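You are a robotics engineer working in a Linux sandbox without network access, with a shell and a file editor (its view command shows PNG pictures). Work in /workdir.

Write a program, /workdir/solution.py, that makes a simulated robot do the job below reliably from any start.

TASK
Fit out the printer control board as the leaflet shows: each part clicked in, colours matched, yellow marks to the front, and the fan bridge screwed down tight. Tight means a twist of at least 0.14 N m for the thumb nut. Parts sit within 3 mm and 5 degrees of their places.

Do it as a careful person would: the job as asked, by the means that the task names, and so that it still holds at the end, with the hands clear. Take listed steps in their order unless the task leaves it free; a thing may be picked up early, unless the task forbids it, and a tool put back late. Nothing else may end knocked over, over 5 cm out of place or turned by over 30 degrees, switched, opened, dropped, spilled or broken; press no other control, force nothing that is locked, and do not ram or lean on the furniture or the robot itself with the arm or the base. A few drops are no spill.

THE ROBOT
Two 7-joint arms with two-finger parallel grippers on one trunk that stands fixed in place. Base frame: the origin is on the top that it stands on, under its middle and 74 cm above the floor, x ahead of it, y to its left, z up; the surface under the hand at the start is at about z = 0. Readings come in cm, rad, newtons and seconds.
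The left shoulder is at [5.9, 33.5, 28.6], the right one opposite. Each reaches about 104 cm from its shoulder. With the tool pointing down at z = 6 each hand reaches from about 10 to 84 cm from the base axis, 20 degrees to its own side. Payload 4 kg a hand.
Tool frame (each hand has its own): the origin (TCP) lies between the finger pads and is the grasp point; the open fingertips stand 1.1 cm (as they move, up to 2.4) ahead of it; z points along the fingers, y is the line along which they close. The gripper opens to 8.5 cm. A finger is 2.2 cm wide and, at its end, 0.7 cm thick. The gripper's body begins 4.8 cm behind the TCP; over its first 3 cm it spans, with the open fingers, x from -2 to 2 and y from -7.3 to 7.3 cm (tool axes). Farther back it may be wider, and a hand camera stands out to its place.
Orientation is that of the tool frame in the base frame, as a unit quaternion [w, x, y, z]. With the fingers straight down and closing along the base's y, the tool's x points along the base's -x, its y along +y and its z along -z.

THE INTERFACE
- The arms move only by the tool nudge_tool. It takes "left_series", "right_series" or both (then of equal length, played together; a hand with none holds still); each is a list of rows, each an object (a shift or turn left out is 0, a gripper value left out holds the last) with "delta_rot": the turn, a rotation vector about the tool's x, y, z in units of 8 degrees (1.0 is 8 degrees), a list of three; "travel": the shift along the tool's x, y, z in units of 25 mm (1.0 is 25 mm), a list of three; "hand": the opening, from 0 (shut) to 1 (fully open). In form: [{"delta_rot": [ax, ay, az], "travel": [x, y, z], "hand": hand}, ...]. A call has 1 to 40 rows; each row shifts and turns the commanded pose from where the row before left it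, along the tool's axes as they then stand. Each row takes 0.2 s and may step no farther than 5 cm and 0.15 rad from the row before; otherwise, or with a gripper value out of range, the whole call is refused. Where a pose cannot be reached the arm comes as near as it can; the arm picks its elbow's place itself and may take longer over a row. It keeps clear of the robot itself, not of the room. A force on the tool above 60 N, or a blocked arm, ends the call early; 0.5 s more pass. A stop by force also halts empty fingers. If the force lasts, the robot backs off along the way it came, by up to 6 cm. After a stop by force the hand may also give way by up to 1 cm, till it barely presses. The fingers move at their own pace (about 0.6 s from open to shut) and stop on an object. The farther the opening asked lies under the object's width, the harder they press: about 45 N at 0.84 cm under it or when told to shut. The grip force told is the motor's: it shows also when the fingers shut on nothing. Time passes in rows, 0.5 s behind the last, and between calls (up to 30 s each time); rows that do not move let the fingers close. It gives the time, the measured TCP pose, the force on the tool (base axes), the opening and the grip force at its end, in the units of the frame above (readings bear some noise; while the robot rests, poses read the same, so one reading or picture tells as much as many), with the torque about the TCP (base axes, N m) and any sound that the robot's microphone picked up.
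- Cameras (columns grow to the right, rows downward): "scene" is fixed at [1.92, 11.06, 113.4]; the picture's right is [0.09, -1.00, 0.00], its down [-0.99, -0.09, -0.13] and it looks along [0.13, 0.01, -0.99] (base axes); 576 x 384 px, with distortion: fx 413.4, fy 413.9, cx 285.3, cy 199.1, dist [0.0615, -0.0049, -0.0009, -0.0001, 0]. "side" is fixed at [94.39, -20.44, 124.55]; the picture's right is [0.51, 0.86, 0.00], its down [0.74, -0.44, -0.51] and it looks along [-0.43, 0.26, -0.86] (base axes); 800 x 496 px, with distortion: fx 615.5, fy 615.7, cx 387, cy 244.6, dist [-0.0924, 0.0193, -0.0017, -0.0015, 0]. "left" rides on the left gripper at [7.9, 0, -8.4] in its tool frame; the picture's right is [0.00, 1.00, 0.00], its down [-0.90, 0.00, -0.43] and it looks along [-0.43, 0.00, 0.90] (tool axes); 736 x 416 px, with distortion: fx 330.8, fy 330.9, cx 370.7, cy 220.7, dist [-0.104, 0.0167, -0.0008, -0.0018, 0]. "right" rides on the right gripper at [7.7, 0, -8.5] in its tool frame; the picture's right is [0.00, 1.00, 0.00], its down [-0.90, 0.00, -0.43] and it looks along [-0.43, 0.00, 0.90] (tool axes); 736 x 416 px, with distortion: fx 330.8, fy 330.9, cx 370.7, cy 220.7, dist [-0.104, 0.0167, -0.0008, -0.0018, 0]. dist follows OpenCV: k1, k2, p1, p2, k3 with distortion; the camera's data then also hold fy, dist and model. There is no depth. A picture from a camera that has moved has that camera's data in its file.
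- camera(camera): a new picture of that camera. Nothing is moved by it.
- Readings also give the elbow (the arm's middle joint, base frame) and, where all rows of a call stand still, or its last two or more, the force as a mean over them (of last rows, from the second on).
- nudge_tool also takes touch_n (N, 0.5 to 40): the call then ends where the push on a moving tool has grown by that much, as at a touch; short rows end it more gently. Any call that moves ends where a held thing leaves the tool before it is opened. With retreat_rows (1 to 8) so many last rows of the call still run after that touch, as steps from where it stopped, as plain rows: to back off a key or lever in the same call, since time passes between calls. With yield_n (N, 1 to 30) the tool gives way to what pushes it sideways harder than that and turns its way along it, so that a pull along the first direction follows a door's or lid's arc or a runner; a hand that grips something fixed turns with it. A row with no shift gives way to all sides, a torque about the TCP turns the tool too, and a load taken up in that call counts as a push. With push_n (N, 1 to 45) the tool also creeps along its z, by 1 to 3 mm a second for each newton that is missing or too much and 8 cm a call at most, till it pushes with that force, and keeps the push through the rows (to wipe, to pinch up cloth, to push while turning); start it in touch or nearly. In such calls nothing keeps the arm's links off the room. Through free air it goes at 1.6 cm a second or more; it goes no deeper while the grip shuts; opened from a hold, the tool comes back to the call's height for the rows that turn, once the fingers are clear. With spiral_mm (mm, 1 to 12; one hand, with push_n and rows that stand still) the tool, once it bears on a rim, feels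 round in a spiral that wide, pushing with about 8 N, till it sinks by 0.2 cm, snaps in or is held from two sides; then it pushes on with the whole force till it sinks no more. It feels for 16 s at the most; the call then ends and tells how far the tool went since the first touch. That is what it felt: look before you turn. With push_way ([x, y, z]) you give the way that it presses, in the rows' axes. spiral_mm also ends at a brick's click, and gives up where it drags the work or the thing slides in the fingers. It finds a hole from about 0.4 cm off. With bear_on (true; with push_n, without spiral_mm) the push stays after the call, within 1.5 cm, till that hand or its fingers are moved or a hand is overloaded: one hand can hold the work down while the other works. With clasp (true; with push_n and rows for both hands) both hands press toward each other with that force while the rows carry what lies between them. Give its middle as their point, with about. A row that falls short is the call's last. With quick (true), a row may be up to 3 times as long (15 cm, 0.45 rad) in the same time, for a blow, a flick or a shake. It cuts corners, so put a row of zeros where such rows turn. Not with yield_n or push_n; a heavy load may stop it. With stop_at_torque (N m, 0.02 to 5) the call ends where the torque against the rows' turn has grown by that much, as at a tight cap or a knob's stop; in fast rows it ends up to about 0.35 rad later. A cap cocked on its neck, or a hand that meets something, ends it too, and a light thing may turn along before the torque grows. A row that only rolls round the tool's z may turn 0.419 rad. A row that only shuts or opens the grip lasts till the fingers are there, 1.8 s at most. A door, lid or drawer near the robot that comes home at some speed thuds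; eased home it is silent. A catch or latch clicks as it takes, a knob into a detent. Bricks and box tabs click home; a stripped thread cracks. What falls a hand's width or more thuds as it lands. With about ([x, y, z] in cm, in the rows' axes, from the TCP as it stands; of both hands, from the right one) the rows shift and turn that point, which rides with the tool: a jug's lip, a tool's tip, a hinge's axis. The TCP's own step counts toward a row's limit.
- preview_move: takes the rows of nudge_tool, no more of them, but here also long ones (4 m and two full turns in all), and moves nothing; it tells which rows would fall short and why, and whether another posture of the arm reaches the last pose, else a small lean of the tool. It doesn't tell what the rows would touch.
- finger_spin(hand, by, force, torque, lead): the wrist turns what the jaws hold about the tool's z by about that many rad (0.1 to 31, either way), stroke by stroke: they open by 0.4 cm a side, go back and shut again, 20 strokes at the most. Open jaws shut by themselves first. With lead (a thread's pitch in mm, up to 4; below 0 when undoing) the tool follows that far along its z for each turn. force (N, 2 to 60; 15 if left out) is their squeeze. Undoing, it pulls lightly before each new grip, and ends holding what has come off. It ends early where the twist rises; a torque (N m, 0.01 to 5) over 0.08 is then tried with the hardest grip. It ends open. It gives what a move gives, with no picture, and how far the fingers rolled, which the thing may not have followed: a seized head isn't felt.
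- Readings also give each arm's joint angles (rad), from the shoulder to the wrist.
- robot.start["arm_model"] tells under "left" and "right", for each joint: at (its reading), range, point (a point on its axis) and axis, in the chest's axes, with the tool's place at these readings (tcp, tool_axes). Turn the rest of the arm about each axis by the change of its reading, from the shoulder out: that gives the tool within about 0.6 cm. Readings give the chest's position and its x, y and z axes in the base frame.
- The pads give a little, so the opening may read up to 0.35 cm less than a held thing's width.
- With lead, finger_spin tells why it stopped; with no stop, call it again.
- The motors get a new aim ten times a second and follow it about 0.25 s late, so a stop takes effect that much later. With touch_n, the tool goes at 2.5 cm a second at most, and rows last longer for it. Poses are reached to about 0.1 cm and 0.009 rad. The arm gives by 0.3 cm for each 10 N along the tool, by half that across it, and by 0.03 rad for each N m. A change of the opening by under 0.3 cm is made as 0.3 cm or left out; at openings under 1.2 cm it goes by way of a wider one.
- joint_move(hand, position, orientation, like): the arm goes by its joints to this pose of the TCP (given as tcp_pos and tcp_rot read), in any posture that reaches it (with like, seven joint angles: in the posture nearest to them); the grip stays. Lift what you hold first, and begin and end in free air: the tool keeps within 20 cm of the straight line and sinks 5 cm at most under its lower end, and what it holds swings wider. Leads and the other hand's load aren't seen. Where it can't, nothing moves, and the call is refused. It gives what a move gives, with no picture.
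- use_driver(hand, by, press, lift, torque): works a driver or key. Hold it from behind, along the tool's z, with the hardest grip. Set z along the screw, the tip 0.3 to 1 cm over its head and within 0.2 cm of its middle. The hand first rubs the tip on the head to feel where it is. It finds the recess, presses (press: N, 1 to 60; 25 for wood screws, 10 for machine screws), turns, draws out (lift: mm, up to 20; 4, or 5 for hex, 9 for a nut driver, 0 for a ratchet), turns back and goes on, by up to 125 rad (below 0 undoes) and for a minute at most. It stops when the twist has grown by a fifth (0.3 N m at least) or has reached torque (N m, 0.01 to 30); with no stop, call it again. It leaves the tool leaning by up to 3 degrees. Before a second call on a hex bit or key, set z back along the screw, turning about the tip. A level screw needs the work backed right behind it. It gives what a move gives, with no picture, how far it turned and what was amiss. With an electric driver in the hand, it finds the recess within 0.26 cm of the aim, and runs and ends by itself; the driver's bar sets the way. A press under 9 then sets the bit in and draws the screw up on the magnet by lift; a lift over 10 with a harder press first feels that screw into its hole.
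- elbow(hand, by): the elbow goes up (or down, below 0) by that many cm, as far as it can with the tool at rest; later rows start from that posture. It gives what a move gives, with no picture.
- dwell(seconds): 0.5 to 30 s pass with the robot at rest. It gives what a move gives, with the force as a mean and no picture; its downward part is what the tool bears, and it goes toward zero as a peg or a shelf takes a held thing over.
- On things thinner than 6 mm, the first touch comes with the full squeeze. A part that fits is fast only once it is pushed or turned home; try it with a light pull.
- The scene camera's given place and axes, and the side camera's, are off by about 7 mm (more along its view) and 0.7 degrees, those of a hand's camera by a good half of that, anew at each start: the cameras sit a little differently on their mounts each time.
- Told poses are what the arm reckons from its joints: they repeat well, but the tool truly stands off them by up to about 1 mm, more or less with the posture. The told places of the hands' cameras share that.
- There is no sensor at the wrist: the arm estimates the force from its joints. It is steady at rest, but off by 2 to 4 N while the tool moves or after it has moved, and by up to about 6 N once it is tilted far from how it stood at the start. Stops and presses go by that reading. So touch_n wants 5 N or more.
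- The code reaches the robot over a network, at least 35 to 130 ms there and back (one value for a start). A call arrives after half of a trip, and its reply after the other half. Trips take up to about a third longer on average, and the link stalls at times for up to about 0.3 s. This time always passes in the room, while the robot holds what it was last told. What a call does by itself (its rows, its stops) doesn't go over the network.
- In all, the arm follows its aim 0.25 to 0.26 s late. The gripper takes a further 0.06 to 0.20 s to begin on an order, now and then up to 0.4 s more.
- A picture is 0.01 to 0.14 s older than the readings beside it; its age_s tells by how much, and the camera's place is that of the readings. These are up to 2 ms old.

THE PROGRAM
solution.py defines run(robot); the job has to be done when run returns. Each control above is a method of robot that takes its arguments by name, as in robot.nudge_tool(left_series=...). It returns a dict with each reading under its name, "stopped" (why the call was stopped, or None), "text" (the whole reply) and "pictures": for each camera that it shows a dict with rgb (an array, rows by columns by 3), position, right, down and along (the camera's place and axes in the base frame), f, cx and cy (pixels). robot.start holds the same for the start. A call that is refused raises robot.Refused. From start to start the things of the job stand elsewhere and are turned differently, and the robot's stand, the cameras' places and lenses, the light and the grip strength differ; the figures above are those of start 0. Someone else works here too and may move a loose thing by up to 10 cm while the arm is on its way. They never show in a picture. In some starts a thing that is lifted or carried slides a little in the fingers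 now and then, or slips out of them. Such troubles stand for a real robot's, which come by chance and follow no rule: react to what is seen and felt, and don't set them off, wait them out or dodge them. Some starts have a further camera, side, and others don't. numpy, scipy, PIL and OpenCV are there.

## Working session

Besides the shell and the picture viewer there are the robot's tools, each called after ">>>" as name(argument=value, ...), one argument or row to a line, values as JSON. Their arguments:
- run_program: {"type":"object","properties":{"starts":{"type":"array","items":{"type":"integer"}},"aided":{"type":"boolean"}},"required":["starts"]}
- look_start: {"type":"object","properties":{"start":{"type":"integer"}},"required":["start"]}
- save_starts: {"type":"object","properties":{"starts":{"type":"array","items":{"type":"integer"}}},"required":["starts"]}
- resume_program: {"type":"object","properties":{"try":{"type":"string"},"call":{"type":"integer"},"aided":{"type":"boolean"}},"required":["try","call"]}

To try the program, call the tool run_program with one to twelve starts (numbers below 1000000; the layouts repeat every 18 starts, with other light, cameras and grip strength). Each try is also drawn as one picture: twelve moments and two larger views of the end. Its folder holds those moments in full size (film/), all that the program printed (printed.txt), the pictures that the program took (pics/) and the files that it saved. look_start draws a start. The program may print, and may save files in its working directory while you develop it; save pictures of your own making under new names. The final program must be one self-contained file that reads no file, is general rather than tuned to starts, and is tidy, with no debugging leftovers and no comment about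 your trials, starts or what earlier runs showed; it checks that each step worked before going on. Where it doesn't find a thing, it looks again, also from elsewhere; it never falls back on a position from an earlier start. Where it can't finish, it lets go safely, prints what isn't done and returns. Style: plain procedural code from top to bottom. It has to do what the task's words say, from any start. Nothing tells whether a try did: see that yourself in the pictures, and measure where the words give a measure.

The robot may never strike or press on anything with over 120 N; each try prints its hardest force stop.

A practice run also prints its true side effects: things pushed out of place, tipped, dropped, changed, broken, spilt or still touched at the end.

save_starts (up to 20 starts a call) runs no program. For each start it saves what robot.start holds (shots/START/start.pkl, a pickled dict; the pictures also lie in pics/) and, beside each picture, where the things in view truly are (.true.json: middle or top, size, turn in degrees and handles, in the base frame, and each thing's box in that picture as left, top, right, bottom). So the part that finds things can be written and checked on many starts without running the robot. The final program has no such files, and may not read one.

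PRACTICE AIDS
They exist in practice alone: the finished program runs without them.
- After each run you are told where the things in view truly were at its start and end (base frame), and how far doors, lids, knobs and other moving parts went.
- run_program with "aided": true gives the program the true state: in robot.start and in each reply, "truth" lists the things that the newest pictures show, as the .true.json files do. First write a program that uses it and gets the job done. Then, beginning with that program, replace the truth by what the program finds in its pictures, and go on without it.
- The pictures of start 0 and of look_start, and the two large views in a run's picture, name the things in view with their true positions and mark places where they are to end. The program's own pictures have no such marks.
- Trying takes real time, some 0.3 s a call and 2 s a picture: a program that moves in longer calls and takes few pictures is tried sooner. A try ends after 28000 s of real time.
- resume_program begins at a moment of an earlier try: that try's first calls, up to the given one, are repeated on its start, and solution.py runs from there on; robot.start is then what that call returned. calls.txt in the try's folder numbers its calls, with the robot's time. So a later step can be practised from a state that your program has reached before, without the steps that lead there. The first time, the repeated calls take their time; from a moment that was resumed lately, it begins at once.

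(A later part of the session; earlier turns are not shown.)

```bash
cd /workdir/dev; wc -l src/*; cat src/60_grips.py
```

```text
    12 src/00_head.py
    31 src/05_dbg.py
   124 src/10_geometry.py
    26 src/19_table.py
    49 src/20_paints.py
    45 src/21_models.py
    54 src/22_parts.py
    55 src/30_camera.py
   130 src/31_edges.py
    98 src/32_regions.py
   150 src/33_find.py
   122 src/34_locate.py
   111 src/35_scene.py
   174 src/40_arm.py
   258 src/41_moves.py
    40 src/42_cell.py
   161 src/50_look.py
   235 src/60_grips.py
   196 src/70_handle.py
   193 src/80_fit.py
    25 src/90_run.py
  2289 total


# ---------------------------------------------------------------- planning grips

PAD_HALF = 1.1
BETWEEN_HANDS = 0.25


def profile(thing, axis):
    """The thing seen along an axis: the cells of its outline, where it begins and ends in each, and a cell's area."""
    step = 0.06 + np.linalg.norm(np.subtract(*bounds(thing))) / 250
    plane = turn_onto(Z, axis)[:, :2].T
    ends = corners_of(thing) @ plane.T
    lines = [np.arange(low + step / 3, high, step) for low, high in zip(ends.min(0), ends.max(0))]
    cells = np.stack(np.meshgrid(*lines), -1).reshape(-1, 2) @ plane
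    near, far = (side * (cast(thing, cells - 30 * side * axis, np.tile(side * axis, (len(cells), 1)))[0] - 30)
                 for side in (1, -1))
    inside = np.isfinite(near)
    return cells[inside], near[inside], far[inside], step ** 2


def sample_grips(thing, axis, ways):
    """Grips that close along an axis of the thing and come in one of the ways.

    For each: the tool's pose in the thing's frame, the width, the size of the patch of contact, how far it is
    off the pads' middle, and how far the fingertips reach past its beginning."""
    cells, near, far, area = profile(thing, axis)
    grips = []
    for way in ways:
        across = np.cross(axis, way)
        u, v = cells @ across, cells @ way
        depths = np.arange(v.min() + 0.25, min(v.max() + 0.5, v.min() + 3), 0.06)
        for side in middle_of(thing) @ across + np.arange(-12, 13) * 0.14:
            swept = (np.abs(u - side) < PAD_HALF + 0.18) & (v < depths[:, None] + 0.12)
            low, high = np.where(swept, near, 99).min(1), np.where(swept, far, -99).max(1)
            touch = (np.abs(u - side) < PAD_HALF - 0.08) & (v < depths[:, None] - 0.05) & \
                (near < low[:, None] + 0.07) & (far > high[:, None] - 0.07)
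            count = touch.sum(1)
            keep = (count * area > 0.06) & (high - low < FULL_GAP - 1.5)
            width = (high - low)[keep]
            at = side * across + np.outer(depths[keep] - finger_tip(width), way) + np.outer((high + low)[keep] / 2, axis)
            grips.append((pose(np.stack([across, axis, way], 1), at), width, np.sqrt(count[keep] * area),
                          (touch[keep] @ u) / count[keep] - side, depths[keep] - np.where(touch[keep], v, 99).min(1)))
    return [np.concatenate(column) for column in zip(*grips)]


def join_grips(samples):
    """Samples as one record, each grip with the hand either way round."""
    tools, width, hold, off, bite = (np.concatenate(column) for column in zip(*samples))
    return Record(tools=np.r_[tools, half_turned(tools)], width=np.tile(width, 2), hold=np.tile(hold, 2),
                  off=np.abs(np.tile(off, 2)), bite=np.tile(bite, 2))


def select(grips, which):
    return Record(**{name: column[which] for name, column in vars(grips).items()})


def jaw_axes(thing):
    return yaws(4, np.pi)[:, :, 0] if is_ring(thing) else np.array([X, Y])


def hand_clearance(tools, gaps, things, table=True):
    """The room that the hand has in each pose, with its own opening."""
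    clear, gaps = np.zeros(len(tools)), np.round(gaps, 1)
    for gap in np.unique(gaps):
        balls = hand_balls(gap)
        clear[gaps == gap] = room_clearance(things, carry(tools[gaps == gap], balls[:, :3]), balls[:, 3], table, 0.4)
    return clear


def tip_corners(tools, widths):
    """The corners of the fingertips in each pose."""
    signs = np.array(list(itertools.product((-1, 1), (-1, 1), (0, 0.7))))
    x, y = np.tile(signs[:, 0] * PAD_HALF, (len(tools), 1)), signs[:, 1] * (widths[:, None] / 2 + signs[:, 2])
    return carry(tools, np.stack([x, y, finger_tip(widths)[:, None] + 0 * x], -1))


def seats(cell, part):
    """The poses in which the part counts as fitted."""
    return cell.board @ part.place @ part.turns


def fitting_room(cell, part, tools, widths):
    """For each grip and seat, the room that the hand has when it lets go there; -9 if it leans too far."""
    goals = seats(cell, part)[None] @ tools[:, None]
    upright = goals[..., 2, 2] < -np.cos((5 if "nut" in part.name else 20) * DEG)
    room, things = np.full(upright.shape, -9.0), obstacles(cell, part)
    widths = np.broadcast_to(widths[:, None], upright.shape)[upright]
    room[upright] = np.minimum(*(hand_clearance(goals[upright], widths + more, things) for more in (0, 0.9)))
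    return room


def free_top(thing, tools, widths):
    """How much of the thing's upper end each grip leaves for the other hand."""
    low, high = bounds(thing)
    heights, ways = tip_corners(tools, widths)[..., 2], tools[:, 2, 2]
    free = np.where(ways > -0.12, high[2] - heights.max(1) + 2 * np.minimum(ways, 0), 0)
    if is_reversible(thing):
        free = np.maximum(free, np.where(ways < 0.12, heights.min(1) - low[2] - 2 * np.maximum(ways, 0), 0))
    return free


def best_of_each(groups, values, count):
    """The indices of the highest values, no two from the same group."""
    order = np.argsort(-values)
    return order[np.sort(np.unique(groups[order], axis=0, return_index=True)[1])][:count]


def picking_grips(cell, part):
    """Collision-free grips on a part where it lies, with the opening to come in with and a value each.

    Best are grips in which it can be fitted, then those that leave its top to the other hand."""
    thing, frame = part.thing, part.frame
    down, samples = -frame[2, :3], []
    for axis in np.r_[jaw_axes(thing), [Z]]:
        if abs(axis @ down) < 0.75:
            steep = unit(down - (axis @ down) * axis)
            square = [way for way in np.r_[[Z, np.cross(Z, axis)], [-Z, -np.cross(Z, axis)]] if way @ steep > 0.5]
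            leans = np.array([0, 13, -13, 27, -27, 42, -42]) * DEG
            samples.append(sample_grips(thing, axis, [way for way in square if abs(way @ axis) < 0.01] +
                                        list(turn(np.outer(leans, axis)) @ steep)))
    grips = join_grips(samples)
    centre = centre_of(part)
    things = [(t, f) for t, f in obstacles(cell, part) if distance_to(t, carry(inverse(f), centre[None]))[0] < 22]
    close = [(t, f) for t, f in things if distance_to(t, carry(inverse(f), centre[None]))[0] < 4]
    tips = room_clearance(close, tip_corners(frame @ grips.tools, grips.width), np.zeros(8))
    lean = np.arccos(np.clip(-(frame @ grips.tools)[:, 2, 2], -1, 1))
    free = free_top(thing, grips.tools, grips.width) - BETWEEN_HANDS
    upright = np.abs(grips.tools[:, 2, 2]) if is_reversible(thing) else -grips.tools[:, 2, 2]
    grips.value = 2.5 * np.minimum(grips.hold, 0.55) + 0.7 * np.minimum(grips.hold, 1.1) - 0.9 * lean ** 2 - \
        0.1 * grips.off + 1.5 * np.minimum(tips, 0.12) + 3 * np.minimum(grips.bite - 0.35, 0)
    grips.direct = 5 - 4 * np.sqrt(1 - np.minimum(upright, 1)) - 0.6 * grips.off
    grips.direct *= upright > np.cos((5 if "nut" in part.name else 20) * DEG)
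    grips.passing = (free > 0.4) * (1 + 1.6 * np.minimum(free, 0.85) - 0.6 * np.maximum(lean - 0.5, 0))
    grips = select(grips, (tips > 0.05) & (lean < 62 * DEG))
    if not is_ring(thing):
        fits = grips.direct > 0
        corners = tip_corners(part.place @ grips.tools[fits], grips.width[fits])
        grips.direct[fits] *= room_clearance([(BOARD, pose())], corners, np.zeros(8), False) > 0.14
    bins = np.c_[grips.tools[:, :3, 1:3].reshape(-1, 6) * 20, grips.tools[:, :3, 3] / 0.28].round()
    grips = select(grips, np.unique(np.concatenate([best_of_each(bins, grips.value + bonus, count) for bonus, count in (
        (0, 300), (grips.direct, 100), (grips.passing, 300))])))
    tools = frame @ grips.tools
    rooms = [np.minimum.reduce([hand_clearance(tools @ shift(z=-back), grips.width + more, things, False) for back in (0, 1.2, 2.5)])
             for more in (1.1, 0.5)]
    grips.opening = grips.width + np.where(rooms[0] > 0.12, 1.1, 0.5)
    room = np.minimum(np.where(rooms[0] > 0.12, rooms[0], rooms[1]), hand_clearance(tools, grips.width, things, False))
    fits = grips.direct > 0
    grips.direct[fits] *= fitting_room(cell, part, grips.tools[fits], grips.width[fits]).max(1, initial=-9) > 0.1
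    grips.value += np.maximum(grips.direct, grips.passing) + 0.8 * np.minimum(room, 0.4) - 0.4 * (rooms[0] <= 0.12)
    return select(grips, (room > 0.04) & (hand_clearance(tools, grips.opening, []) > 0.04))


def plan_pick(cell, part, favourite):
    """The best ways to pick a part up, as (hand, posture before the grip, tool in the part's frame, width, opening)."""
    grips = picking_grips(cell, part)
    for tool in part.failed_grips:
        grips.value -= 2.0 * (angle_between(grips.tools[:, :3, :3], tool[:3, :3]) < 0.3)
    grips = select(grips, best_of_each((grips.tools[:, :3, 1:3].reshape(-1, 6) * 20).round(), grips.value, 30))
    tools, choices = part.frame @ grips.tools, []
    for hand in cell.hands if len(tools) else []:
        runs = np.stack([tools @ shift(z=-3), tools], 1)
        index, joints = reaches(hand, runs, obstacles(cell, part), HAND_BALLS, 0.3)
        values = grips.value[index] - 0.06 * effort(hand, joints) - 0.3 * (hand is not favourite)
        values += 0.04 * min(hand.side * part.frame[1, 3] + 10, 0)
        choices += [(values[k], hand, joints[k], grips.tools[index[k]], grips.width[index[k]], grips.opening[index[k]])
                    for k in best_of_each(index, values, 4)]
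    choices.sort(key=lambda choice: -choice[0])
    if choices: k = [t is choices[0][3] or np.allclose(t, choices[0][3]) for t in grips.tools].index(True); log("   pick plan", choices[0][1].name, "value", choices[0][0], "hold", grips.hold[k], "bite", grips.bite[k], "direct", grips.direct[k], "pass", grips.passing[k], "w", grips.width[k], grips.opening[k], "lean", np.arccos(min(1, -tools[k][2, 2])) / DEG, "jaw", grips.tools[k][:3, 1], "way", grips.tools[k][:3, 2], len(choices))  #DBG
    return [choice[1:] for choice in choices]


def plan_hand_over(cell, giver):
    """The best ways for the other hand to take a part by its top.

    Each is the part's pose, the taker's tool in the part's frame, the width, and the two postures."""
    part, taker = giver.held, other_of(cell, giver)
    thing, given = part.thing, inverse(part.in_hand)
    ways = [-Z, Z] if is_reversible(thing) else [-Z]
    axes = [unit(given[:3, 1] * [1, 1, 0] + 1e-6 * X)] if is_ring(thing) else jaw_axes(thing)
    grips = join_grips([sample_grips(thing, axis, ways) for axis in axes])
    grips = select(grips, (grips.off < 0.15) & (grips.hold > 0.3))
    holding = hand_balls(giver.gap)
    apart = np.full(len(grips.width), 9.0)
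    for gap in np.unique(grips.width.round(1)):
        which = grips.width.round(1) == gap
        for balls in (hand_balls(gap), hand_balls(gap + 1.2)):
            apart[which] = np.minimum(apart[which], room_clearance(
                [(finger_shape(giver.gap), given)], carry(grips.tools[which], balls[:, :3]), balls[:, 3], False))
    grips = select(grips, apart > BETWEEN_HANDS - 0.03)
    grips = select(grips, fitting_room(cell, part, grips.tools, grips.width).max(1, initial=-9) > 0.12)
    camera_side = (grips.tools[:, :3, 0] @ given[:3, 2] < -0.5)
    grips.value = 3 * np.minimum(grips.hold, 0.9) + 3 * np.minimum(grips.bite, 0.35) - grips.off + 0.6 * camera_side
    grips = select(grips, best_of_each(grips.tools[:, :3, 1:3].reshape(-1, 6).round(1), grips.value, 3))
    things, choices = obstacles(cell), []
    for tool, width, value in zip(grips.tools, grips.width, grips.value):
        balls = hand_balls(width + 1.2)
        if ball_clearance(carry(tool, balls[:, :3])[None], balls[:, 3], carry(given, HAND_BALLS[:, :3])[None], HAND_BALLS[:, 3])[0] < 0.5:
            continue
        between = unit(given[:3, 2] + tool[:3, 2] - 0.05 * given[:3, 0])
        upright, hinge = turn_onto(between, -Z), unit(np.cross(between, tool[:3, 2]))
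        rots = (yaws(12)[:, None] @ upright @ turn(np.outer([0, 0.3, -0.3], hinge))).reshape(-1, 3, 3)
        rots = rots[taker.side * (rots @ (given[:3, 2] - tool[:3, 2]))[:, 1] > 0.2]
        spots = open_spots(cell, 12.0, 7)
        frames = pose(rots, spots[:, None]).reshape(-1, 4, 4)
        first, giving = reaches(giver, np.stack([frames @ given, frames @ given @ shift(z=-4)], 1), things, holding, 2)
        if not len(first):
            continue
        usable = np.unique(first)
        second, taking = reaches(taker, frames[usable, None] @ tool @ np.array([shift(y=5, z=-5), pose()]), things, balls, 2)
        pairs = np.argwhere(first[:, None] == usable[second])
        costs = effort(giver, giving)[pairs[:, 0]] + effort(taker, taking)[pairs[:, 1]]
        costs += 1.5 * (first[pairs[:, 0]] // len(rots)) / len(spots)
        for k in np.argsort(costs)[:25]:
            a, b = pairs[k]
            clear = ball_clearance(*arm_balls(giver, giving[a], HAND_BALLS[:2]), *arm_balls(taker, taking[b], HAND_BALLS[:2]))
            if clear[0] > 4:
                choices.append((0.15 * costs[k] - value, frames[first[a]], tool, width, giving[a], taking[b]))
    choices.sort(key=lambda choice: choice[0])
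    log("   hand-over plan", len(grips.value), grips.hold, grips.width, grips.value, len(choices), *([choices[0][1][:3, 3], "tip z", carry(choices[0][2], finger_tip(choices[0][3]) * Z), "jaw", choices[0][2][:3, 1]] if choices else []))  #DBG
    return [choice[1:] for choice in choices[:4]]


def open_spots(cell, height, count):
    """Places over the table between the arms, well apart, the ones with most room around them first."""
    spots = GRID[::6, ::6][cv2.erode(cell.table.astype(np.uint8), np.ones((41, 41)), borderValue=0)[::6, ::6] > 0]
    spots = spots[(spots[:, 0] > 20) & (spots[:, 0] < 55) & (np.abs(spots[:, 1]) < 42)]
    room = np.minimum.reduce([distance_to(t, carry(inverse(f), spots)) for t, f in obstacles(cell)])
    tall = np.minimum.reduce([distance_to(t, carry(inverse(f), spots + 18 * Z)) for t, f in obstacles(cell)])
    values = np.minimum(room, 6) + 0.6 * np.minimum(tall, 17) - 0.03 * np.abs(spots[:, 1])
    chosen = []
    for spot in spots[np.argsort(-values)]:
        if len(chosen) < count and all(np.linalg.norm(spot - other) > 11 for other in chosen):
            chosen.append(spot)
    return np.array(chosen) * [1, 1, 0] + height * Z
```

```bash
cd /workdir/dev; cat src/70_handle.py
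```

```text
# ---------------------------------------------------------------- handling parts

def squared_up(thing, frame):
    """A ring's pose with its x level; other poses as they are."""
    if not is_ring(thing):
        return frame
    axis = frame[:3, 2]
    level = unit(np.cross(Z if abs(axis[2]) < 0.999 else Y, axis))
    rot = np.stack([level, np.cross(axis, level), axis], 1)
    return pose(rot, carry(frame, middle_of(thing)) - rot @ middle_of(thing))


def look_for(cell, part):
    """Find a part anew from close by, or forget its place if it is not there. Gives the hand that looked."""
    centre = centre_of(part)
    hand, views = look_at(cell, centre, (19, 25, 33))
    known, fit = known_things(cell, part), None
    if views and part.name == "fan bridge":
        fit = locate_bridge(part.thing, views, table_map(views, known), known)
    elif views:
        fit = locate_part(part.thing, views, centre, 0.7, known, part.frame)
    if fit: log("   looked", hand.name, len(views), carry(fit.frame, middle_of(part.thing)), "tilt", np.arccos(fit.frame[2, 2].clip(-1, 1)) / DEG, "colours", fit.colours, "edges", fit.edges); dump("fit", dict(what="looked", name=part.name, frame=fit.frame, n=len(views)))  #DBG
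    if fit and fit.colours > 0.8 and fit.edges > 0.2:
        part.frame = squared_up(part.thing, fit.frame)
    else:
        part.ruled_out.append(centre)
        forget(part, centre)
    return hand


def closeups_of(thing, frame, views, known, more):
    radius = np.linalg.norm(np.subtract(*bounds(thing))) / 2 + more
    return [evidence(view, carry(frame, middle_of(thing)), radius, known) for view in views]


def refit(thing, frame, views, closeups, known, spread, axes):
    """A fit close to a known pose."""
    return judge(thing, *fit_edges(thing, frame, views, (6, 4, 2, 2), edge_step(thing), spread, axes, known), closeups)


def moved_like(thing, frame, fit):
    """The shift that takes a thing's middle from a pose to that of a fit."""
    return pose(at=carry(fit.frame, middle_of(thing)) - carry(frame, middle_of(thing)))


def grip(cell, hand, width):
    """Shut the fingers; whether they stop on something of about that width."""
    set_gap(cell, hand, 0)
    log("   grip", hand.name, hand.gap, "for", width)  #DBG
    return max(width - 0.4, 0.15) < hand.gap < width + 0.3


def let_go(cell, hand, more):
    hand.held = None
    set_gap(cell, hand, hand.gap + more)


def close_in(cell, hand, target):
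    """Bring the open fingers round a part from just behind; whether they get there without meeting anything."""
    slide(cell, hand, target @ shift(z=-2.4), target @ shift(z=-1.6), step=1.2)
    if slide(cell, hand, target, step=0.3, touch_n=9)["stopped"]:
        log("   touched", (inverse(target) @ hand.tool)[:3, 3], hand.force)  #DBG
        slide(cell, hand, hand.tool @ shift(z=-0.1))
        return is_near(hand.tool, target, 0.3, 0.05)
    settle(cell, hand, target)
    return True


def pick_up(cell, part):
    """Look at a part, grip it and lift it."""
    looker = look_for(cell, part)
    if part.frame is None:
        return
    for hand, posture, tool, width, opening in plan_pick(cell, part, looker):
        target = part.frame @ tool
        set_gap(cell, hand, opening)
        if go(cell, hand, posture, target @ shift(z=-3), onward=[target]):
            break
    else:
        log("   NO PICK")  #DBG
        return
    views, known = [take_view(cell, hand)], known_things(cell, part)
    fit = refit(part.thing, part.frame, views, closeups_of(part.thing, part.frame, views, known, 0.8), known,
                [0.3, 0.3, 0.005, 0.003, 0.003, 0.05], np.eye(3))
    log("   before grip", (fit.frame - part.frame)[:3, 3], fit.colours, fit.edges); dump("fit", dict(what="before", name=part.name, frame=fit.frame, n=1))  #DBG
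    target = moved_like(part.thing, part.frame, fit) @ target
    part.failed_grips.append(tool)
    if fit.colours < 0.7:
        return
    if close_in(cell, hand, target) and grip(cell, hand, width):
        hand.held, part.in_hand = part, inverse(hand.tool) @ target @ inverse(tool)
        part.in_hand[1, 3], part.misses = inverse(tool)[1, 3], 0
        slide(cell, hand, shift(z=1.2) @ hand.tool, shift(z=4) @ hand.tool, step=0.7)
        see_in_hand(cell, hand)
    else:
        set_gap(cell, hand, max(opening, hand.gap + 0.5))
        slide(cell, hand, target @ shift(z=-3))


def locate_held(thing, tool, in_hand, views, known, turns, slack):
    """The best fit of a held thing, which may have slid between the pads or be turned in one of the given ways.

    The slack is how far the views' cameras may be off from the hand that holds it."""
    middle = middle_of(thing)
    closeups = closeups_of(thing, tool @ in_hand, views, known, 1.5)
    for closeup in closeups:
        closeup.gain = np.maximum(closeup.gain, 0.6 * closeup.gain[:, [BLACK]])
    usual = surface_of(thing)[2].sum(1).mean() * sum(c.weight * c.share for c in closeups) + 1e-6

    def charge(frames):
        apart = np.linalg.norm(carry(frames, middle[None])[:, 0] - carry(in_hand, middle), axis=1)
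        return 0.4 * apart ** 2 + 2 * angle_between(frames[:, :3, :3], in_hand[:3, :3]) ** 2

    slid = climb(lambda frames: region_score(thing, tool @ frames, closeups)[0] / usual - charge(frames),
                 np.tile(in_hand, (4, 1, 1)), middle, [0.3, 0, 0.3, 0, 0.2, 0], 1)[0][:1]
    guesses = [(in_hand, 0.02, 0.01, 0.3), (slid[0], 0.1, 0.05, -charge(slid)[0])]
    guesses += [(in_hand @ pose(rot), 0.02, 0.01, 0.0) for rot in turns]
    fits = []
    for guess, depth, pitch, bonus in guesses:
        spread = np.array([0.15, 0.02, depth, 0.005, pitch, 0.005]) + slack * np.repeat([1, 0.04], 3)
        fits.append(refit(thing, tool @ guess, views, closeups, known, spread, tool[:3, :3]))
        fits[-1].value += bonus
    fit = max(fits, key=lambda f: f.value)
    change = inverse(tool) @ fit.frame @ inverse(in_hand)  #DBG
    log("   offered" if slack else "   in hand", carry(inverse(tool) @ fit.frame, middle) - carry(in_hand, middle), turn_vector(change[:3, :3]) / DEG, "colours", fit.colours, "edges", fit.edges, np.array([f.value for f in fits]))  #DBG
    return fit


def see_in_hand(cell, hand):
    """Take a view and find in it how the held part sits between the fingers."""
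    part, view = hand.held, take_view(cell, hand)
    fit = locate_held(part.thing, hand.tool, part.in_hand, [view], known_things(cell), [], 0.0)
    dump("fit", dict(what="held", name=part.name, frame=fit.frame, prior=part.in_hand, n=1))  #DBG
    if fit.colours > 0.3 and fit.edges > 0.3:
        part.in_hand = inverse(hand.tool) @ fit.frame


def hand_over(cell, giver):
    """Pass a part to the other hand, which takes it by its top. False if there is no way to do so."""
    part, taker = giver.held, other_of(cell, giver)
    for frame, tool, width, giving, taking in plan_hand_over(cell, giver):
        if go(cell, giver, giving, frame @ inverse(part.in_hand)):
            set_gap(cell, taker, width + 2.5)
            if go(cell, taker, taking, frame @ tool @ shift(y=5, z=-5), onward=[frame @ tool], may_shoo=False):
                break
    else:
        return False
    views, frame = [take_view(cell, taker)], giver.tool @ part.in_hand
    slide(cell, taker, frame @ tool @ shift(z=-2.8))
    views.append(take_view(cell, taker))
    fit = locate_held(part.thing, giver.tool, part.in_hand, views, known_things(cell),
                      yaws(4)[1:] if len(part.turns) == 1 else [], 0.25)
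    dump("fit", dict(what="offered", name=part.name, frame=fit.frame, prior=part.in_hand, n=2))  #DBG
    if not is_like(part.thing, fit.frame, frame, 0.45, 0.12):
        part.in_hand, part.misses = inverse(giver.tool) @ fit.frame, part.misses + 1
        slide(cell, taker, taker.tool @ shift(z=-4))
        return True
    target = moved_like(part.thing, frame, fit) @ frame @ tool
    set_gap(cell, taker, width + 1.2)
    if close_in(cell, taker, target) and grip(cell, taker, width):
        let_go(cell, giver, max(np.ptp(corners_of(part.thing) @ part.in_hand[1, :3]) - giver.gap, 0) + 1.2)
        taker.held, part.in_hand = part, inverse(taker.tool) @ target @ inverse(tool)
        part.in_hand[1, 3] = inverse(tool)[1, 3]
        slide(cell, giver, giver.tool @ shift(z=-5), step=1.0)
        see_in_hand(cell, taker)
    else:
        part.misses += 1
        set_gap(cell, taker, max(width, taker.gap) + 1.2)
        slide(cell, taker, target @ shift(z=-6))
    return True


def set_down(cell, hand):
    """Put the held part on a free spot of the table, as nearly upright as the grip allows."""
    part, things = hand.held, obstacles(cell)
    tool, balls, options = inverse(part.in_hand), hand_balls(hand.gap + 0.9), []
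    spots = open_spots(cell, 0.0, 5)
    for way in resting_ways(part.thing):
        rots = yaws(8) @ turn_onto(way, -Z)
        if tool[:3, 2] @ way > np.cos(58 * DEG):
            frames = pose(rots, spots[:, None] + (corners_of(part.thing) @ way).max() * Z).reshape(-1, 4, 4)
            sunk = max(0.0, 0.1 - hand_clearance(frames[:1] @ tool, np.array([hand.gap]), [])[0])
            targets = shift(z=sunk) @ frames @ tool
            free = room_clearance(things, carry(targets, balls[:, :3]), balls[:, 3], False) > 1
            upright = abs(way[2]) if is_reversible(part.thing) else -way[2]
            options.append((hand, shift(z=3) @ targets[free], 4 * (1 - upright) + 30 * sunk))
    if go_to_best(cell, [option for option in options if len(option[1])])[0]:
        slide(cell, hand, shift(z=-3.1) @ hand.tool, step=0.3, touch_n=7)
    else:
        slide(cell, hand, shift(z=-hand.tool[2, 3]) @ hand.tool, step=0.4, touch_n=7)
    part.frame, part.failed_grips = hand.tool @ part.in_hand, []
    log("   set down", centre_of(part))  #DBG
    let_go(cell, hand, 1.2)
    slide(cell, hand, hand.tool @ shift(z=-4), step=1.0)
```

```bash
cd /workdir/dev; cat src/80_fit.py src/90_run.py
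```

```text
# ---------------------------------------------------------------- fitting parts

THREAD = 0.6  # how far a nut is screwed down from where it meets the thread
PITCH = 1.0  # mm
TIGHT = 0.2  # N m, with a margin over the 0.14 that is asked


def upright(tool):
    """The nearest orientation in which a tool points straight down."""
    return turn_onto(tool[:3, 2], -Z) @ tool[:3, :3]


def on_studs(part):
    return any(word in part.name for word in ("spacer", "bridge", "nut"))


def entry_height(part):
    """How far above its seat a part is when it first meets its socket or stud."""
    return STUD_TOP - part.place[2, 3] if on_studs(part) else -bounds(part.thing)[0][2]


def seat_room(cell, hand):
    return fitting_room(cell, hand.held, inverse(hand.held.in_hand)[None], np.array([hand.gap]))[0]


def carry_to_seat(cell, hand, height):
    """Bring the held part above its place. Gives the seat's pose on the board, or None."""
    tool, room = inverse(hand.held.in_hand), seat_room(cell, hand)
    goals = seats(cell, hand.held)[room > 0]
    runs = np.stack([shift(z=height) @ goals @ tool, goals @ tool], 1)
    index, joints = reaches(hand, runs, obstacles(cell), HAND_BALLS, 0.5)
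    log("   seat room", room.max(), len(index))  #DBG
    for k in np.argsort(effort(hand, joints) - 4 * room[room > 0][index])[:5]:
        if go(cell, hand, joints[k], runs[index[k], 0], onward=[runs[index[k], 1]]):
            return inverse(cell.board) @ goals[index[k]]
    return None


def see_board(cell, hand):
    """The board's pose as a new view from the hand has it, which takes out the arm's own small error there."""
    view = take_view(cell, hand)
    known = [(p.thing, p.frame) for p in cell.parts if p.fitted]
    known += [(hand.held.thing, view.tool @ hand.held.in_hand)] if hand.held else []
    frame, matches = fit_edges(BOARD, cell.board, [view], (5, 3, 2), 0.3, (0.3, 0.3, 0.01, 1e-4, 1e-4, 0.01), known=known)
    log("   board seen", (inverse(cell.board) @ frame)[:3, 3], turn_vector((inverse(cell.board) @ frame)[:3, :3]) / DEG, edge_agreement(matches, frame))  #DBG
    return frame if edge_agreement(matches, frame) > 0.3 else cell.board


def push_down(cell, hand, force, **options):
    """Push straight down with a force for a second or so. Gives how far the tool has sunk."""
    before = hand.tool[2, 3]
    play(cell, hand, [{}] * 5, push_n=force, push_way=(-hand.tool[2, :3]).tolist(), **options)
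    log("      push", force, options, "sank", before - hand.tool[2, 3], hand.force)  #DBG
    return before - hand.tool[2, 3]


def push_home(cell, hand):
    """Push ever harder as long as the held part gives way. Whether it has clicked in."""
    clicks = cell.clicks
    for force in (7, 13, 19, 26):
        if (push_down(cell, hand, force) < 0.035 and force > 7) or cell.clicks > clicks:
            break
    return cell.clicks > clicks


def press_home(cell, hand, part, seat):
    """Press on a part that stands in its socket with the shut fingertips. Whether it has clicked in."""
    clicks, top = cell.clicks, bounds(part.thing)[1][2]
    target = pose(upright(hand.tool), carry(seat, (top + finger_tip(0)) * Z))
    slide(cell, hand, shift(z=entry_height(part) + 1.0) @ target)
    set_gap(cell, hand, 0)
    slide(cell, hand, shift(z=-0.2) @ target, step=0.3, touch_n=8)
    for force in (20, 30, 40):
        if cell.clicks == clicks:
            push_down(cell, hand, force)
    log("   pressed", (hand.tool - target)[:3, 3], hand.force, cell.clicks - clicks)  #DBG
    slide(cell, hand, shift(z=4) @ target)
    return cell.clicks > clicks


def click_in(cell, hand, part, seat):
    """Push a held part into its socket, feeling round for it if it bears on the rim."""
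    clicks, goal = cell.clicks, seat @ inverse(part.in_hand)
    if not push_home(cell, hand) and hand.tool[2, 3] - goal[2, 3] > entry_height(part) - 0.3:
        push_down(cell, hand, 13, spiral_mm=2.5)
        if cell.clicks == clicks:
            push_home(cell, hand)
    moved = (hand.tool - goal)[:3, 3]
    log("   sunk to", inverse(cell.board)[:3, :3] @ moved, "of", entry_height(part), "clicks", cell.clicks - clicks)  #DBG
    is_steady = "driver" in part.name or "processor" in part.name
    if cell.clicks > clicks or (is_steady and moved[2] < 0.25):
        let_go(cell, hand, 0.9)
        slide(cell, hand, shift(z=3) @ hand.tool, step=1.0)
        part.fitted = cell.clicks > clicks or press_home(cell, hand, part, shift(*moved[:2]) @ seat)


def slip_on(cell, hand, part, seat):
    """Let a held spacer or the bridge down over the studs, feeling round for them if it bears on their tops."""
    goal = seat @ inverse(part.in_hand)
    slide(cell, hand, shift(z=-0.5) @ goal, step=0.4, touch_n=6)
    log("      touch at", (hand.tool - goal)[:3, 3])  #DBG
    if hand.tool[2, 3] - goal[2, 3] > 0.35:
        push_down(cell, hand, 10, spiral_mm=4)
    log("   sunk to", inverse(cell.board)[:3, :3] @ (hand.tool - goal)[:3, 3], "of", entry_height(part))  #DBG
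    if hand.tool[2, 3] - goal[2, 3] < 0.6:
        let_go(cell, hand, 0.9)
        slide(cell, hand, shift(z=entry_height(part) + 1) @ hand.tool, step=1.0)
        part.fitted = is_in_place(cell, hand, part, seat)


def is_in_place(cell, hand, part, seat):
    """Whether a new view from the hand shows the part at its seat."""
    views, known = [take_view(cell, hand)], known_things(cell, part)
    fit = refit(part.thing, seat, views, closeups_of(part.thing, seat, views, known, 0.8), known,
                [0.3, 0.3, 0.02, 0.01, 0.01, 0.02], np.eye(3))
    log("   in place", (fit.frame - seat)[:3, 3], "colours", fit.colours, "edges", fit.edges); dump("fit", dict(what="placed", name=part.name, frame=fit.frame, n=1))  #DBG
    return fit.colours > 0.8 and is_like(part.thing, fit.frame, seat, 0.4, 0.1)


def screw_down(cell, hand, part, seat):
    """Set a held nut on its stud, take it anew from straight above and turn it till it is tight."""
    goal = seat @ inverse(part.in_hand)
    slide(cell, hand, shift(z=0.2) @ goal, step=0.2, touch_n=6)
    push_down(cell, hand, 8, spiral_mm=3)
    log("   sunk to", inverse(cell.board)[:3, :3] @ (hand.tool - goal)[:3, 3], "of", entry_height(part))  #DBG
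    if abs(hand.tool[2, 3] - goal[2, 3] - THREAD) > 0.2:
        return
    centred = pose(upright(hand.tool), carry(hand.tool @ part.in_hand, (0.45 + finger_tip(hand.gap)) * Z))
    let_go(cell, hand, 0.9)
    slide(cell, hand, centred, step=0.5)
    if grip(cell, hand, 2 * bounds(part.thing)[1][0]):
        play(cell, hand, [{"delta_rot": [0, 0, 1]}] * 7, push_n=5)
        part.fitted = any(spin_tight(cell, hand, 4 * np.pi) for _ in range(4)) and spin_tight(cell, hand, 1.0)
    set_gap(cell, hand, 3.2)
    slide(cell, hand, shift(z=3) @ hand.tool, step=1.0)
    part.fitted = part.fitted and is_in_place(cell, hand, part, seat)


def spin_tight(cell, hand, angle):
    """Turn a nut by up to an angle; whether its twist rises to that of a tight one."""
    reply = note_readings(cell, cell.robot.finger_spin(hand=hand.name, by=angle, force=20, torque=TIGHT, lead=PITCH))
    return "torque asked" in str(reply["stopped"])


def put_in(cell, hand):
    """Set the held part into its place and make it fast. If it doesn't go in, lift it off and look at it again."""
    part, entry = hand.held, entry_height(hand.held)
    part.misses += 2
    place = carry_to_seat(cell, hand, entry + 1.2)
    if place is None:
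        part.misses += 2
        return
    seat = see_board(cell, hand) @ place
    above = shift(z=entry + 0.3) @ seat @ inverse(part.in_hand)
    if not slide(cell, hand, shift(z=0.5) @ above, above, step=0.3, touch_n=8)["stopped"]:
        settle(cell, hand, above)
    (screw_down if "nut" in part.name else slip_on if on_studs(part) else click_in)(cell, hand, part, seat)
    if hand.held is None:
        part.frame = cell.board @ place
    else:
        slide(cell, hand, shift(z=1.2) @ above, step=0.5)
        go_to_best(cell, [(hand, pose(hand.tool[:3, :3], open_spots(cell, 8.0, 4)), 0)])
        see_in_hand(cell, hand)


def fit_part(cell, part):
    """Take the next step that a part needs, whatever has become of it, till it is fitted."""
    log("====", part.name); cell.tag = part.name  #DBG
    searches = 0
    for _ in range(20):
        hand = next((h for h in cell.hands if h.held is part), None)
        try:
            if hand is None and part.frame is None:
                searches += 1
                if searches > 4:
                    break
                search_for(cell, part)
            elif hand is None:
                pick_up(cell, part)
            elif part.misses > 3:
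                set_down(cell, hand)
            elif seat_room(cell, hand).max() > 0:
                put_in(cell, hand)
            elif not hand_over(cell, hand):
                set_down(cell, hand)
        except (Slipped, cell.robot.Refused) as trouble:
            log("   SLIPPED", repr(trouble))  #DBG
            continue
        if part.fitted:
            break
    return part.fitted


# ---------------------------------------------------------------- the job

def stand_clear(cell):
    """Put down whatever is still held and lift both hands well away from the work."""
    for hand in cell.hands:
        try:
            if hand.held is not None:
                set_down(cell, hand)
        except Slipped:
            pass
        spots = np.array([hand.tool[:3, 3] * [1, 1, 0] + [0, hand.side * y, 30] for y in (0, 10, 20)])
        go_to_best(cell, [(hand, pose(upright(hand.tool), spots), 0)])


def run(robot):
    cell = make_cell(robot)
    if study_table(cell):
        for part in cell.parts:
            if not fit_part(cell, part):
                break
    stand_clear(cell)
    undone = [part.name for part in cell.parts if not part.fitted]
    print("Not fitted: " + ", ".join(undone) if undone else "All parts are fitted and both nuts are tight.")
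```

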